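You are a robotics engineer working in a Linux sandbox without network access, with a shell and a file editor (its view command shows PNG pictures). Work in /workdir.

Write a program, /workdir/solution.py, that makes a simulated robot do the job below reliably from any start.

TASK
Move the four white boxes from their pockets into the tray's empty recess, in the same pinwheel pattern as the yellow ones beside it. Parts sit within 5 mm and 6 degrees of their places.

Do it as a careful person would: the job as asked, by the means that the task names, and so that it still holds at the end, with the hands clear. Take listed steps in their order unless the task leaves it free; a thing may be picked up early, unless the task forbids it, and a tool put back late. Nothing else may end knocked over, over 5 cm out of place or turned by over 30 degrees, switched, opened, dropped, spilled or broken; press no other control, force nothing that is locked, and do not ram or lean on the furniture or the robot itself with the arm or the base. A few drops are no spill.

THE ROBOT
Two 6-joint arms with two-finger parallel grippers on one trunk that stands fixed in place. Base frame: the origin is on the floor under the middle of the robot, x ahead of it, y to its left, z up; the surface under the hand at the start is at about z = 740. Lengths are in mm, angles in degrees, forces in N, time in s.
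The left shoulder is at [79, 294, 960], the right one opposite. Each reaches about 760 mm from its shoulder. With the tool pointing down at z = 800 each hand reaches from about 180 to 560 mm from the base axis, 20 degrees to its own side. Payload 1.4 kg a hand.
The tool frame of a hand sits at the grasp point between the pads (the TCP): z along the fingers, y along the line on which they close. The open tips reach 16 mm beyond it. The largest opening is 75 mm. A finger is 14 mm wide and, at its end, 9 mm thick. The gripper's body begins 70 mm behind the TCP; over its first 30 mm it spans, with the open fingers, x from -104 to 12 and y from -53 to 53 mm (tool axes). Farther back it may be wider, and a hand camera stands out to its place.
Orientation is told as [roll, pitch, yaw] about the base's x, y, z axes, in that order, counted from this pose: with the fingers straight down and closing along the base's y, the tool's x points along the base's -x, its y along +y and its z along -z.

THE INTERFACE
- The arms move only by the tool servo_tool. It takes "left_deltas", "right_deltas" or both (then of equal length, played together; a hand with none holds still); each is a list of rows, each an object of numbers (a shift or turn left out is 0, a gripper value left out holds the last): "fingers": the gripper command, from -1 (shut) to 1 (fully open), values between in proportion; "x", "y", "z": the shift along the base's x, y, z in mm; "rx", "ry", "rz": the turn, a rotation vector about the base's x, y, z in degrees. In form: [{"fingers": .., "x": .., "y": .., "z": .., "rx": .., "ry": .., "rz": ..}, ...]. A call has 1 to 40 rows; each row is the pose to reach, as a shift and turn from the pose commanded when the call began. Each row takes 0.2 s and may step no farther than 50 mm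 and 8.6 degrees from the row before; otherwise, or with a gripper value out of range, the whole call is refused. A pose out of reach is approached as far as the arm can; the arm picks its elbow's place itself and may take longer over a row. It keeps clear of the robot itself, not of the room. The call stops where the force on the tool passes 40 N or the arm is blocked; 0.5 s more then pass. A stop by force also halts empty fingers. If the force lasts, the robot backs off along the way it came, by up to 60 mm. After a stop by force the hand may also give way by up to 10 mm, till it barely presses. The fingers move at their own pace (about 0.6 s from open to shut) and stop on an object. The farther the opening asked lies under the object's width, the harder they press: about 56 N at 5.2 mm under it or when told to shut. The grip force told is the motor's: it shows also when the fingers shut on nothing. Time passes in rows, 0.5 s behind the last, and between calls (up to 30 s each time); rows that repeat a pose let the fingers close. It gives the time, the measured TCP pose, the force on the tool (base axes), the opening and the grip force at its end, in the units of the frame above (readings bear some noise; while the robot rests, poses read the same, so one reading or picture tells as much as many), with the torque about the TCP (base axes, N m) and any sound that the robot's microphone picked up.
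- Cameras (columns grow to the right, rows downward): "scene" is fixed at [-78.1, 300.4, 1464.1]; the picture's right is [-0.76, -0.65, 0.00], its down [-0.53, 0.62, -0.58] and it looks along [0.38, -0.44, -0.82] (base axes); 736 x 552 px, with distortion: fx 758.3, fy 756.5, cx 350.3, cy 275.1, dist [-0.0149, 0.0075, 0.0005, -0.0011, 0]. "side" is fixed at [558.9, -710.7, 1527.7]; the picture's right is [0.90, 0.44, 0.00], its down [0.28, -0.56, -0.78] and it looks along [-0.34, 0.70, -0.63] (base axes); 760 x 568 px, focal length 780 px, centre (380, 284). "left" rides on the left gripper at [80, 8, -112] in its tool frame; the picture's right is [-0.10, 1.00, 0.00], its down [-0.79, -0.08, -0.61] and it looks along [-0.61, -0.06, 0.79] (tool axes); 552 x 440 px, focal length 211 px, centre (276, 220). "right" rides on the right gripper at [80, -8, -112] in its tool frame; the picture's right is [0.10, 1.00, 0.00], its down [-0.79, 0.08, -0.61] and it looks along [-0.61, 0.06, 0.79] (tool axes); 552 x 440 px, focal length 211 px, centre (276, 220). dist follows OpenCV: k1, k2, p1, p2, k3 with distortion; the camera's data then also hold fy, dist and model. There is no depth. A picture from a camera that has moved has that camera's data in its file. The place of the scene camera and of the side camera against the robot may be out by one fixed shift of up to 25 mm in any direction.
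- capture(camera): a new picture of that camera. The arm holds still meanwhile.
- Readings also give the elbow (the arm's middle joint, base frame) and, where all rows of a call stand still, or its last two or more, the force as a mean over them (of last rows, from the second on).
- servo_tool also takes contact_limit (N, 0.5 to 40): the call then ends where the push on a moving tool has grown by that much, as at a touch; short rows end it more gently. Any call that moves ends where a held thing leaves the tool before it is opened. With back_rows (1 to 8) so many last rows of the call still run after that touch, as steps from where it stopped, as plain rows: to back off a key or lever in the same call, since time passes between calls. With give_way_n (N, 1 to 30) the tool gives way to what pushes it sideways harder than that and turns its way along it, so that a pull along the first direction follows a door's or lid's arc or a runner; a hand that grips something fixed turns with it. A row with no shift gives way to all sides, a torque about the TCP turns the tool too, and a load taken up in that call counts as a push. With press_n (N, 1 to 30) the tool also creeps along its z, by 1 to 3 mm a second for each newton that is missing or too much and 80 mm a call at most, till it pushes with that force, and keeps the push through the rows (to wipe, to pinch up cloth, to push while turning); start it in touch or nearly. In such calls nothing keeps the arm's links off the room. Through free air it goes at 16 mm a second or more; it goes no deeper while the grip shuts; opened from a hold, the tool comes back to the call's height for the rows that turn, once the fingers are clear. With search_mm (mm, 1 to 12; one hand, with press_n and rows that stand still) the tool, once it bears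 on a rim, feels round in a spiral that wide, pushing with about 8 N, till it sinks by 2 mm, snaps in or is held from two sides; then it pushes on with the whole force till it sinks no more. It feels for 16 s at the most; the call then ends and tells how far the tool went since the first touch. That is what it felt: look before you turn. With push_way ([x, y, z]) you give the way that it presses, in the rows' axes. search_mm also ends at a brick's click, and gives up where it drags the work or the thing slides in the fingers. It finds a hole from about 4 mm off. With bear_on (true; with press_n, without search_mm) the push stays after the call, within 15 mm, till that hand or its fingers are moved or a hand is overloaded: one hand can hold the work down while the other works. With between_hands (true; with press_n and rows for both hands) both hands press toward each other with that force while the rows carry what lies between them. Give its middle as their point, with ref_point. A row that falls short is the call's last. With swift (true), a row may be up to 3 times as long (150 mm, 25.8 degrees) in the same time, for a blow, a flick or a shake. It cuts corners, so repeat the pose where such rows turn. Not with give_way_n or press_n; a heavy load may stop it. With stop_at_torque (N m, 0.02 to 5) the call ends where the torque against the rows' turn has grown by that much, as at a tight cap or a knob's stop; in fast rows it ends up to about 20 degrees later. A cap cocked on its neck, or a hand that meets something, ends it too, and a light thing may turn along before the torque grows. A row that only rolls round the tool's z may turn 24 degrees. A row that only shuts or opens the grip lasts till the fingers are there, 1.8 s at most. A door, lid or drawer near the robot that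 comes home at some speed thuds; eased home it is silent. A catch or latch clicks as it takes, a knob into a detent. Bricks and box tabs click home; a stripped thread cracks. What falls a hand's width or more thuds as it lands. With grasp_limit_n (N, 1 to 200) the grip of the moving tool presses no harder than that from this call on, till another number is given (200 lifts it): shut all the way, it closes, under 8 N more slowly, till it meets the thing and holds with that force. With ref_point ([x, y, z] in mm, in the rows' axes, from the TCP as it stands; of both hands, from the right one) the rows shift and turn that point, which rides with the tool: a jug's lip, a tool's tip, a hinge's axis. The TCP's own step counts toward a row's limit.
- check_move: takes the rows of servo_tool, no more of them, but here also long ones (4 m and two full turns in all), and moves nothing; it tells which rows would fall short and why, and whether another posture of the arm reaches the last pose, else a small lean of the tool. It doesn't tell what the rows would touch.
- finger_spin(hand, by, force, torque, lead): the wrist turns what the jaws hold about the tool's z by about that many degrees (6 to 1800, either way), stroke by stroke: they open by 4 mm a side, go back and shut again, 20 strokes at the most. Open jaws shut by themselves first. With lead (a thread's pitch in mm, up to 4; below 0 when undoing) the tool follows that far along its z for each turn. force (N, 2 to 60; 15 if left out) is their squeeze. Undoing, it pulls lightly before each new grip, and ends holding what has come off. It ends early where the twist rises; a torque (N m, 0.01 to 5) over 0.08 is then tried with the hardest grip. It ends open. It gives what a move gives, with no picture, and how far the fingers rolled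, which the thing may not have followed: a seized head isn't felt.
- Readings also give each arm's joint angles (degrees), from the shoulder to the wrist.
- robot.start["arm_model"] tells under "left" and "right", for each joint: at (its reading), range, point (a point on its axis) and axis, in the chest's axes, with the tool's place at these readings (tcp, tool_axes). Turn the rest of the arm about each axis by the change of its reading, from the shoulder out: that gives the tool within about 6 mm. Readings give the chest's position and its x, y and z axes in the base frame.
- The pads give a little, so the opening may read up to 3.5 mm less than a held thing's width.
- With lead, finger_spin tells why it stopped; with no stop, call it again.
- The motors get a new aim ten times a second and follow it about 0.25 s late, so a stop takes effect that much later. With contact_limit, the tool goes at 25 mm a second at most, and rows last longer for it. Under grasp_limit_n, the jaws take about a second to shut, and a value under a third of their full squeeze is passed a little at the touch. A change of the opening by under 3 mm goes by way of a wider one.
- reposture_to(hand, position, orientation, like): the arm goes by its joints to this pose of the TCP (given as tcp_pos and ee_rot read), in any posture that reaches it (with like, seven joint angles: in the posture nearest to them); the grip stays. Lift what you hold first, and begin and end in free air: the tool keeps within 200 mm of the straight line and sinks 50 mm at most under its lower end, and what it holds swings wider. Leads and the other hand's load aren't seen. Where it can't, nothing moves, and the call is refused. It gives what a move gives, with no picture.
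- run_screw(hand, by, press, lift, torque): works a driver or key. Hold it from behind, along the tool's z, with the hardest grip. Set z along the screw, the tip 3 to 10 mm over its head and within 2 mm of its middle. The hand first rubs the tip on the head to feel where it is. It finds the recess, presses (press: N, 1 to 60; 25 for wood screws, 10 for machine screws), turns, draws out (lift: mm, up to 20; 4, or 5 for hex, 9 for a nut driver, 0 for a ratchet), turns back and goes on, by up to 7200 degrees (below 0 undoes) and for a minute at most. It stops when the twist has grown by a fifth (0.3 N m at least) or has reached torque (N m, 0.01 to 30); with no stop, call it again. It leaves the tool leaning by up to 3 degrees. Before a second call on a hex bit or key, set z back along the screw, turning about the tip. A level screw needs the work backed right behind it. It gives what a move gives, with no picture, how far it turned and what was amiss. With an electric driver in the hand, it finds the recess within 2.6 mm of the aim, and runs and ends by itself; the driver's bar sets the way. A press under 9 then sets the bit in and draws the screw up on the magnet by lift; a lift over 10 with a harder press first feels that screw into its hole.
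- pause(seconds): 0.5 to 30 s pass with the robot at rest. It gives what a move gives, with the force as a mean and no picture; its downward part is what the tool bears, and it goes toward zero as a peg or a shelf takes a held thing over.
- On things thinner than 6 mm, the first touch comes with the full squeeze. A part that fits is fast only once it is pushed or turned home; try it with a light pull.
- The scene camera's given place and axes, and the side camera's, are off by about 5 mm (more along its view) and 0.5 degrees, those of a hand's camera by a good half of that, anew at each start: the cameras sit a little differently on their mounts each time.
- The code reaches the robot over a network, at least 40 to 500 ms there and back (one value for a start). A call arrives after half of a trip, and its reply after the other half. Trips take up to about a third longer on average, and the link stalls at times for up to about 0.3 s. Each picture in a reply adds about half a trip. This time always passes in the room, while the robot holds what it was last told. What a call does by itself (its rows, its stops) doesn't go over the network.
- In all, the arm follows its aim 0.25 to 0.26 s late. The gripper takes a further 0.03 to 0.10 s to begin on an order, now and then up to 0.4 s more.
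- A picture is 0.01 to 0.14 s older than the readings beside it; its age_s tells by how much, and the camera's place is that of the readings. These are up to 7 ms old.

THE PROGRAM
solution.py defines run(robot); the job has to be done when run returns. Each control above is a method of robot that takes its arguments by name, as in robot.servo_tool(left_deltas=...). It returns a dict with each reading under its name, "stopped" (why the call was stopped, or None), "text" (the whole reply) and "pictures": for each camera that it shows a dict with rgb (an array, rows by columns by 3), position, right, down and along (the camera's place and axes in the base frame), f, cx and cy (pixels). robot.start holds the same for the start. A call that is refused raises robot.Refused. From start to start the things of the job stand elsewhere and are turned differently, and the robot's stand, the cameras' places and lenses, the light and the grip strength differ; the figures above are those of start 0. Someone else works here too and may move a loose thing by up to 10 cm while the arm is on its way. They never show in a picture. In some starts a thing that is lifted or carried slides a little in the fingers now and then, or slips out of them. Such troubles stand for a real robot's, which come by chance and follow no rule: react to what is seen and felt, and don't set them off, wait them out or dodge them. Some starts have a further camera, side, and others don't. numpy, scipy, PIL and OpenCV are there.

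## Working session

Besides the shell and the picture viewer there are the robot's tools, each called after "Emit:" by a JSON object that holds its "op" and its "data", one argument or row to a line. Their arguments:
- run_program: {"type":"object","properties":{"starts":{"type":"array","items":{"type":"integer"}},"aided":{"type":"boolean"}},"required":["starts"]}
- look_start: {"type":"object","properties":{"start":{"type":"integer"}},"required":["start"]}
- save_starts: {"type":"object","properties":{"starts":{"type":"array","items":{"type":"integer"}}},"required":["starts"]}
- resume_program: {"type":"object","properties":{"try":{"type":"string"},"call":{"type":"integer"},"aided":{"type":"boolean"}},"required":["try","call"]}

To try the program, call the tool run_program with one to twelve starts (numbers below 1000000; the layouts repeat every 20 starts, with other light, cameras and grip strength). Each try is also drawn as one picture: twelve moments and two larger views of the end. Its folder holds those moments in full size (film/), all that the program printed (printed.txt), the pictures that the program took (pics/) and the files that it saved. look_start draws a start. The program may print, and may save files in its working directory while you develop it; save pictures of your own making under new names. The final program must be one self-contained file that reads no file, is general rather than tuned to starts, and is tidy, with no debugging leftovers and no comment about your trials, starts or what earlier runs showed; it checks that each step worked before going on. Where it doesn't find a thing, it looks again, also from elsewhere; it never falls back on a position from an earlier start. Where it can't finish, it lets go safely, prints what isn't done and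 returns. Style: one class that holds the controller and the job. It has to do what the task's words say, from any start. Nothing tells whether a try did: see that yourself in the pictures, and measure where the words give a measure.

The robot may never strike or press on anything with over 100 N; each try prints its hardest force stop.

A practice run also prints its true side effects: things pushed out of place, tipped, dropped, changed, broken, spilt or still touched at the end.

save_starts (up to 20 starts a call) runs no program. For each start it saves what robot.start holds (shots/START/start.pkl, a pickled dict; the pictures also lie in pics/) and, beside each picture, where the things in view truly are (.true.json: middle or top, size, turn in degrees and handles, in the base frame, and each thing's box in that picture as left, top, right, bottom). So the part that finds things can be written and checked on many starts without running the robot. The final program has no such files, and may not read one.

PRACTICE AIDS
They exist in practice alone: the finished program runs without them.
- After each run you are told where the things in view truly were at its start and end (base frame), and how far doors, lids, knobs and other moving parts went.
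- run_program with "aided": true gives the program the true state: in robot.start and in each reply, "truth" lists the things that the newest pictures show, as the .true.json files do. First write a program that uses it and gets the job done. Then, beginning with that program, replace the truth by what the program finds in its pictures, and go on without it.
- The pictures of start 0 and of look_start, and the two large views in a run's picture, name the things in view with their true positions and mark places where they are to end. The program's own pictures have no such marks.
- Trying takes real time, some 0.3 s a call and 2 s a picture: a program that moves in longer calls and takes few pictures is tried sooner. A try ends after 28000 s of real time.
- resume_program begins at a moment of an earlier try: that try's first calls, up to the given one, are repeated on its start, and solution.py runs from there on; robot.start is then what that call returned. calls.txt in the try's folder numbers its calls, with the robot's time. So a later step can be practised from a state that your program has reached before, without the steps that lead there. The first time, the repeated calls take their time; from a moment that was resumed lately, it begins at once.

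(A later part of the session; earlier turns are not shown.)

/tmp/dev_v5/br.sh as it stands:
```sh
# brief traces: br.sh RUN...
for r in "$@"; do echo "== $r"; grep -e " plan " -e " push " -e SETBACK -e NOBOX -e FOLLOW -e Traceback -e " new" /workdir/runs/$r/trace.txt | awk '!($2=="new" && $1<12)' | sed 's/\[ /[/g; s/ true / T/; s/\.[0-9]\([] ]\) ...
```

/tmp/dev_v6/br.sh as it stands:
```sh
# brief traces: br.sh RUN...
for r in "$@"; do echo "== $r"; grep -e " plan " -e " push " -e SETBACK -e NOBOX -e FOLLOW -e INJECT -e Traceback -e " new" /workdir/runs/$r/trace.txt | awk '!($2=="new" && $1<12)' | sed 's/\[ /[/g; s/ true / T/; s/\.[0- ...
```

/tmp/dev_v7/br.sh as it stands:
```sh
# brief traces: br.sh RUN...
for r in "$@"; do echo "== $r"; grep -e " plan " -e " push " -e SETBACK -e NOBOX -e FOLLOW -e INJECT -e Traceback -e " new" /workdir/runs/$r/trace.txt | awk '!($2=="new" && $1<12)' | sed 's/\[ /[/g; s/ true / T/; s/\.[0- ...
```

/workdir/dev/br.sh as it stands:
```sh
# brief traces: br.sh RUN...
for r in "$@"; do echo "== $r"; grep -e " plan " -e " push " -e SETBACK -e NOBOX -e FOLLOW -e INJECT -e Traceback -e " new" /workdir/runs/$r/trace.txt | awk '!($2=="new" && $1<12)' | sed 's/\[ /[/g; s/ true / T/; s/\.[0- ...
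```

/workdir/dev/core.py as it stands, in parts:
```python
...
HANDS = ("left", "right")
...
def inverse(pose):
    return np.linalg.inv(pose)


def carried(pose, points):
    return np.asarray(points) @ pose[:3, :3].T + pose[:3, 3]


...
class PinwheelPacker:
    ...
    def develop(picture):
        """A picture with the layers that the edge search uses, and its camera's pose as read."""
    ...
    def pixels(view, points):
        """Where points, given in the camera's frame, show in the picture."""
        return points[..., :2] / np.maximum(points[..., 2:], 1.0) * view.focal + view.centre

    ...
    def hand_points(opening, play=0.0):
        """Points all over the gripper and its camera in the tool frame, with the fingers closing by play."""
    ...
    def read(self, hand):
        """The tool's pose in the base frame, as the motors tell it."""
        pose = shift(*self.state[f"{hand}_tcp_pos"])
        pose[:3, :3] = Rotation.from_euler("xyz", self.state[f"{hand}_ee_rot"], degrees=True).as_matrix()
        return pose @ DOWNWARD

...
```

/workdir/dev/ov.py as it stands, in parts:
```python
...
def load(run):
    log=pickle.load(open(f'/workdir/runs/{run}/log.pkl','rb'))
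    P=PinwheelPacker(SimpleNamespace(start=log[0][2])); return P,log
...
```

Emit:
{"op": "run_program", "data": {
  "starts": [322,342,327,329,349,326],
  "aided": true
}}

```text
start 322: the program ran to its end; ended at 342 s after 180 calls; force stops 0; side effects: none; picture: runs/023_start322/film.png
truly, at the start (base frame, mm): pallet box middle [305.0, 112.0, 758.0], turned -90.0 degrees; pallet box middle [305.0, 60.0, 758.0], turned -90.0 degrees; pallet box middle [219.0, 36.0, 751.0], turned 3.0 degrees; pallet box middle [278.0, -148.0, 751.0], turned 154.0 degrees; steel roller middle [305.0, -208.0, 757.0], turned -90.0 degrees; steel roller middle [429.0, -208.0, 757.0], turned -90.0 degrees; pallet tray middle [377.0, 60.0, 767.0], turned -90.0 degrees; steel roller middle [305.0, -256.0, 757.0], turned -90.0 degrees; pallet box middle [403.0, 110.0, 758.0], turned 180.0 degrees; pallet box middle [418.0, 153.0, 758.0], turned 90.0 degrees; steel roller middle [429.0, -256.0, 757.0], turned -90.0 degrees; pallet box middle [446.0, 95.0, 758.0], turned -90.0 degrees; brake roller middle [305.0, -304.0, 757.0], turned -90.0 degrees; pallet box middle [461.0, 138.0, 758.0], turned 0.0 degrees; brake roller middle [429.0, -304.0, 757.0], turned -90.0 degrees; steel roller middle [305.0, -352.0, 757.0], turned -90.0 degrees
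truly, at the end (base frame, mm): pallet box middle [405.0, -20.0, 758.0], turned 0.0 degrees; pallet box middle [448.0, -31.0, 758.0], turned -90.0 degrees; pallet box middle [419.0, 23.0, 758.0], turned -92.0 degrees; pallet box middle [462.0, 12.0, 758.0], turned 180.0 degrees; steel roller middle [305.0, -352.0, 757.0], turned -90.0 degrees; brake roller middle [305.0, -304.0, 757.0], turned -90.0 degrees; steel roller middle [305.0, -256.0, 757.0], turned -90.0 degrees; steel roller middle [305.0, -208.0, 757.0], turned -90.0 degrees; brake roller middle [429.0, -304.0, 757.0], turned -90.0 degrees; steel roller middle [429.0, -256.0, 757.0], turned -90.0 degrees; steel roller middle [429.0, -208.0, 757.0], turned -90.0 degrees; pallet box middle [418.0, 153.0, 758.0], turned 90.0 degrees; pallet box middle [403.0, 110.0, 758.0], turned -180.0 degrees; pallet box middle [461.0, 138.0, 758.0], turned 0.0 degrees; pallet box middle [446.0, 95.0, 758.0], turned -90.0 degrees; pallet tray middle [377.0, 60.0, 767.0], turned -90.0 degrees
Setback: the box is not where it was
Done: the four white boxes sit in the recess.

start 342: the program ran to its end; ended at 323 s after 173 calls; force stops 0; side effects: none; picture: runs/023_start342/film.png
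truly, at the start (base frame, mm): pallet box middle [305.0, 112.0, 758.0], turned -90.0 degrees; pallet box middle [305.0, 60.0, 758.0], turned -90.0 degrees; pallet box middle [219.0, 36.0, 751.0], turned 3.0 degrees; pallet box middle [278.0, -148.0, 751.0], turned 154.0 degrees; pallet box middle [403.0, 110.0, 758.0], turned 180.0 degrees; pallet box middle [418.0, 153.0, 758.0], turned 90.0 degrees; pallet tray middle [377.0, 60.0, 767.0], turned -90.0 degrees; steel roller middle [305.0, -208.0, 757.0], turned -90.0 degrees; pallet box middle [446.0, 95.0, 758.0], turned -90.0 degrees; pallet box middle [461.0, 138.0, 758.0], turned 0.0 degrees; steel roller middle [305.0, -256.0, 757.0], turned -90.0 degrees; steel roller middle [429.0, -208.0, 757.0], turned -90.0 degrees; steel roller middle [429.0, -256.0, 757.0], turned -90.0 degrees; brake roller middle [305.0, -304.0, 757.0], turned -90.0 degrees; brake roller middle [429.0, -304.0, 757.0], turned -90.0 degrees; steel roller middle [305.0, -352.0, 757.0], turned -90.0 degrees
truly, at the end (base frame, mm): pallet box middle [406.0, -20.0, 758.0], turned 0.0 degrees; pallet box middle [448.0, -31.0, 758.0], turned -90.0 degrees; pallet box middle [420.0, 23.0, 758.0], turned -90.0 degrees; pallet box middle [462.0, 12.0, 758.0], turned 180.0 degrees; steel roller middle [305.0, -352.0, 757.0], turned -90.0 degrees; brake roller middle [305.0, -304.0, 757.0], turned -90.0 degrees; steel roller middle [305.0, -256.0, 757.0], turned -90.0 degrees; steel roller middle [305.0, -208.0, 757.0], turned -90.0 degrees; brake roller middle [429.0, -304.0, 757.0], turned -90.0 degrees; steel roller middle [429.0, -256.0, 757.0], turned -90.0 degrees; steel roller middle [429.0, -208.0, 757.0], turned -90.0 degrees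; pallet box middle [418.0, 153.0, 758.0], turned 90.0 degrees; pallet box middle [403.0, 110.0, 758.0], turned -180.0 degrees; pallet box middle [461.0, 138.0, 758.0], turned 0.0 degrees; pallet box middle [446.0, 95.0, 758.0], turned -90.0 degrees; pallet tray middle [377.0, 60.0, 767.0], turned -90.0 degrees
Done: the four white boxes sit in the recess.

start 327: the program ran to its end; ended at 343 s after 184 calls; force stops 0; side effects: none; picture: runs/023_start327/film.png
truly, at the start (base frame, mm): pallet box middle [305.0, 12.0, 758.0], turned -90.0 degrees; pallet box middle [237.0, -35.0, 751.0], turned -4.0 degrees; pallet box middle [305.0, -92.0, 758.0], turned -90.0 degrees; pallet box middle [257.0, -243.0, 751.0], turned 60.0 degrees; steel roller middle [305.0, -308.0, 757.0], turned -90.0 degrees; pallet box middle [403.0, 10.0, 758.0], turned 180.0 degrees; pallet tray middle [377.0, -40.0, 767.0], turned -90.0 degrees; steel roller middle [305.0, -356.0, 757.0], turned -90.0 degrees; steel roller middle [429.0, -308.0, 757.0], turned -90.0 degrees; pallet box middle [418.0, 53.0, 758.0], turned 90.0 degrees; steel roller middle [429.0, -356.0, 757.0], turned -90.0 degrees; brake roller middle [305.0, -404.0, 757.0], turned -90.0 degrees; pallet box middle [446.0, -5.0, 758.0], turned -90.0 degrees; pallet box middle [461.0, 38.0, 758.0], turned 0.0 degrees; brake roller middle [429.0, -404.0, 757.0], turned -90.0 degrees; steel roller middle [305.0, -452.0, 757.0], turned -90.0 degrees
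truly, at the end (base frame, mm): pallet box middle [402.0, -120.0, 758.0], turned 180.0 degrees; pallet box middle [416.0, -78.0, 758.0], turned 90.0 degrees; pallet box middle [460.0, -88.0, 758.0], turned 180.0 degrees; pallet box middle [444.0, -131.0, 758.0], turned 90.0 degrees; steel roller middle [305.0, -356.0, 757.0], turned -90.0 degrees; brake roller middle [305.0, -404.0, 757.0], turned -90.0 degrees; steel roller middle [305.0, -308.0, 757.0], turned -90.0 degrees; steel roller middle [305.0, -452.0, 757.0], turned -90.0 degrees; steel roller middle [429.0, -356.0, 757.0], turned -90.0 degrees; brake roller middle [429.0, -404.0, 757.0], turned -90.0 degrees; steel roller middle [429.0, -308.0, 757.0], turned -90.0 degrees; pallet box middle [418.0, 53.0, 758.0], turned 90.0 degrees; pallet tray middle [377.0, -40.0, 767.0], turned -90.0 degrees; pallet box middle [461.0, 38.0, 758.0], turned 0.0 degrees; pallet box middle [403.0, 10.0, 758.0], turned -180.0 degrees
Setback: the box is not where it was
Done: the four white boxes sit in the recess.

start 329: the program ran to its end; ended at 2393 s after 717 calls; force stops 0; side effects: pl white4 on the floor; picture: runs/023_start329/film.png
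truly, at the start (base frame, mm): pallet box middle [227.0, -9.0, 751.0], turned -6.0 degrees; pallet box middle [305.0, -90.0, 758.0], turned -90.0 degrees; pallet box middle [305.0, -142.0, 758.0], turned -90.0 degrees; pallet box middle [227.0, -191.0, 751.0], turned 147.0 degrees; pallet box middle [403.0, -40.0, 758.0], turned -180.0 degrees; pallet box middle [418.0, 3.0, 758.0], turned 90.0 degrees; pallet tray middle [377.0, -90.0, 767.0], turned -90.0 degrees; pallet box middle [446.0, -55.0, 758.0], turned -90.0 degrees; pallet box middle [461.0, -12.0, 758.0], turned 0.0 degrees; steel roller middle [305.0, -358.0, 757.0], turned -90.0 degrees; steel roller middle [305.0, -406.0, 757.0], turned -90.0 degrees; steel roller middle [429.0, -358.0, 757.0], turned -90.0 degrees; steel roller middle [429.0, -406.0, 757.0], turned -90.0 degrees; brake roller middle [305.0, -454.0, 757.0], turned -90.0 degrees; brake roller middle [429.0, -454.0, 757.0], turned -90.0 degrees; steel roller middle [305.0, -502.0, 757.0], turned -90.0 degrees
truly, at the end (base frame, mm): pallet box middle [416.0, -128.0, 758.0], turned 90.0 degrees; pallet box middle [404.0, -170.0, 758.0], turned 180.0 degrees; pallet box middle [460.0, -139.0, 758.0], turned 179.0 degrees; pallet box middle [507.0, -247.0, 11.0], turned 59.0 degrees; steel roller middle [305.0, -358.0, 757.0], turned -90.0 degrees; steel roller middle [305.0, -406.0, 757.0], turned -90.0 degrees; brake roller middle [305.0, -454.0, 757.0], turned -90.0 degrees; steel roller middle [305.0, -502.0, 757.0], turned -90.0 degrees; steel roller middle [429.0, -358.0, 757.0], turned -90.0 degrees; steel roller middle [429.0, -406.0, 757.0], turned -90.0 degrees; brake roller middle [429.0, -454.0, 757.0], turned -90.0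 degrees; pallet tray middle [377.0, -90.0, 767.0], turned -90.0 degrees; pallet box middle [403.0, -40.0, 758.0], turned 180.0 degrees; pallet box middle [446.0, -55.0, 758.0], turned -90.0 degrees; pallet box middle [418.0, 3.0, 758.0], turned 90.0 degrees; pallet box middle [461.0, -12.0, 758.0], turned 0.0 degrees
truly, parts that move: door lever turns from 0 (shut) to 40 (open) degrees: -0 at the start, -0 to -0 on the way, -0 at the end
Setback: the box slipped out of the fingers
Setback: the box is not where it was
Setback: no further box is to be seen
Setback: no further box is to be seen
Setback: no further box is to be seen
Setback: no further box is to be seen
Setback: no further box is to be seen
Setback: the box is not where it was
Setback: no further box is to be seen
Setback: no further box is to be seen
Setback: no further box is to be seen
Setback: the box is not where it was
Setback: no further box is to be seen
Setback: no further box is to be seen
Setback: no further box is to be seen
Setback: no further box is to be seen
Setback: no further box is to be seen
Setback: no further box is to be seen
Setback: no further box is to be seen
Setback: no further box is to be seen
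Setback: no further box is to be seen
Not done: 1 of the four places in the recess are not seen to be filled.

start 349: the program ran to its end; ended at 293 s after 171 calls; force stops 0; side effects: none; picture: runs/023_start349/film.png
truly, at the start (base frame, mm): pallet box middle [227.0, -9.0, 751.0], turned -6.0 degrees; pallet box middle [305.0, -90.0, 758.0], turned -90.0 degrees; pallet box middle [305.0, -142.0, 758.0], turned -90.0 degrees; pallet box middle [227.0, -191.0, 751.0], turned 147.0 degrees; pallet box middle [403.0, -40.0, 758.0], turned -180.0 degrees; pallet box middle [418.0, 3.0, 758.0], turned 90.0 degrees; pallet tray middle [377.0, -90.0, 767.0], turned -90.0 degrees; pallet box middle [446.0, -55.0, 758.0], turned -90.0 degrees; pallet box middle [461.0, -12.0, 758.0], turned 0.0 degrees; steel roller middle [305.0, -358.0, 757.0], turned -90.0 degrees; steel roller middle [305.0, -406.0, 757.0], turned -90.0 degrees; steel roller middle [429.0, -358.0, 757.0], turned -90.0 degrees; steel roller middle [429.0, -406.0, 757.0], turned -90.0 degrees; brake roller middle [305.0, -454.0, 757.0], turned -90.0 degrees; brake roller middle [429.0, -454.0, 757.0], turned -90.0 degrees; steel roller middle [305.0, -502.0, 757.0], turned -90.0 degrees
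truly, at the end (base frame, mm): pallet box middle [416.0, -128.0, 758.0], turned 90.0 degrees; pallet box middle [461.0, -138.0, 758.0], turned -180.0 degrees; pallet box middle [444.0, -182.0, 758.0], turned -90.0 degrees; pallet box middle [402.0, -170.0, 758.0], turned 180.0 degrees; steel roller middle [305.0, -358.0, 757.0], turned -90.0 degrees; steel roller middle [305.0, -406.0, 757.0], turned -90.0 degrees; brake roller middle [305.0, -454.0, 757.0], turned -90.0 degrees; steel roller middle [305.0, -502.0, 757.0], turned -90.0 degrees; steel roller middle [429.0, -358.0, 757.0], turned -90.0 degrees; steel roller middle [429.0, -406.0, 757.0], turned -90.0 degrees; brake roller middle [429.0, -454.0, 757.0], turned -90.0 degrees; pallet tray middle [377.0, -90.0, 767.0], turned -90.0 degrees; pallet box middle [403.0, -40.0, 758.0], turned 180.0 degrees; pallet box middle [446.0, -55.0, 758.0], turned -90.0 degrees; pallet box middle [418.0, 3.0, 758.0], turned 90.0 degrees; pallet box middle [461.0, -12.0, 758.0], turned 0.0 degrees
truly, parts that move: door lever turns from 0 (shut) to 40 (open) degrees: -0 at the start, -0 to -0 on the way, -0 at the end
Done: the four white boxes sit in the recess.

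start 326: the program ran to its end; ended at 432 s after 267 calls; force stops 0; side effects: none; picture: runs/023_start326/film.png
truly, at the start (base frame, mm): pallet box middle [455.0, 12.0, 758.0], turned -90.0 degrees; pallet box middle [455.0, -40.0, 758.0], turned -90.0 degrees; pallet box middle [455.0, -92.0, 758.0], turned -90.0 degrees; pallet box middle [384.0, -121.0, 751.0], turned 179.0 degrees; steel roller middle [455.0, -308.0, 757.0], turned -90.0 degrees; steel roller middle [455.0, -356.0, 757.0], turned -90.0 degrees; pallet tray middle [527.0, -40.0, 767.0], turned -90.0 degrees; brake roller middle [455.0, -404.0, 757.0], turned -90.0 degrees; pallet box middle [553.0, 10.0, 758.0], turned -180.0 degrees; steel roller middle [579.0, -308.0, 757.0], turned -90.0 degrees; pallet box middle [596.0, -5.0, 758.0], turned -90.0 degrees; steel roller middle [579.0, -356.0, 757.0], turned -90.0 degrees; pallet box middle [568.0, 53.0, 758.0], turned 90.0 degrees; steel roller middle [455.0, -452.0, 757.0], turned -90.0 degrees; pallet box middle [611.0, 38.0, 758.0], turned 0.0 degrees; brake roller middle [579.0, -404.0, 757.0], turned -90.0 degrees
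truly, at the end (base frame, mm): pallet box middle [567.0, -77.0, 758.0], turned -93.0 degrees; pallet box middle [597.0, -134.0, 758.0], turned -90.0 degrees; pallet box middle [612.0, -92.0, 758.0], turned -180.0 degrees; pallet box middle [555.0, -119.0, 758.0], turned 179.0 degrees; steel roller middle [455.0, -356.0, 757.0], turned -90.0 degrees; brake roller middle [455.0, -404.0, 757.0], turned -90.0 degrees; steel roller middle [455.0, -308.0, 757.0], turned -90.0 degrees; steel roller middle [455.0, -452.0, 757.0], turned -90.0 degrees; steel roller middle [579.0, -356.0, 757.0], turned -90.0 degrees; brake roller middle [579.0, -404.0, 757.0], turned -90.0 degrees; steel roller middle [579.0, -308.0, 757.0], turned -90.0 degrees
Setback: the box slipped out of the fingers
Setback: the box slipped out of the fingers
Setback: the hand is held up
Done: the four white boxes sit in the recess.
```

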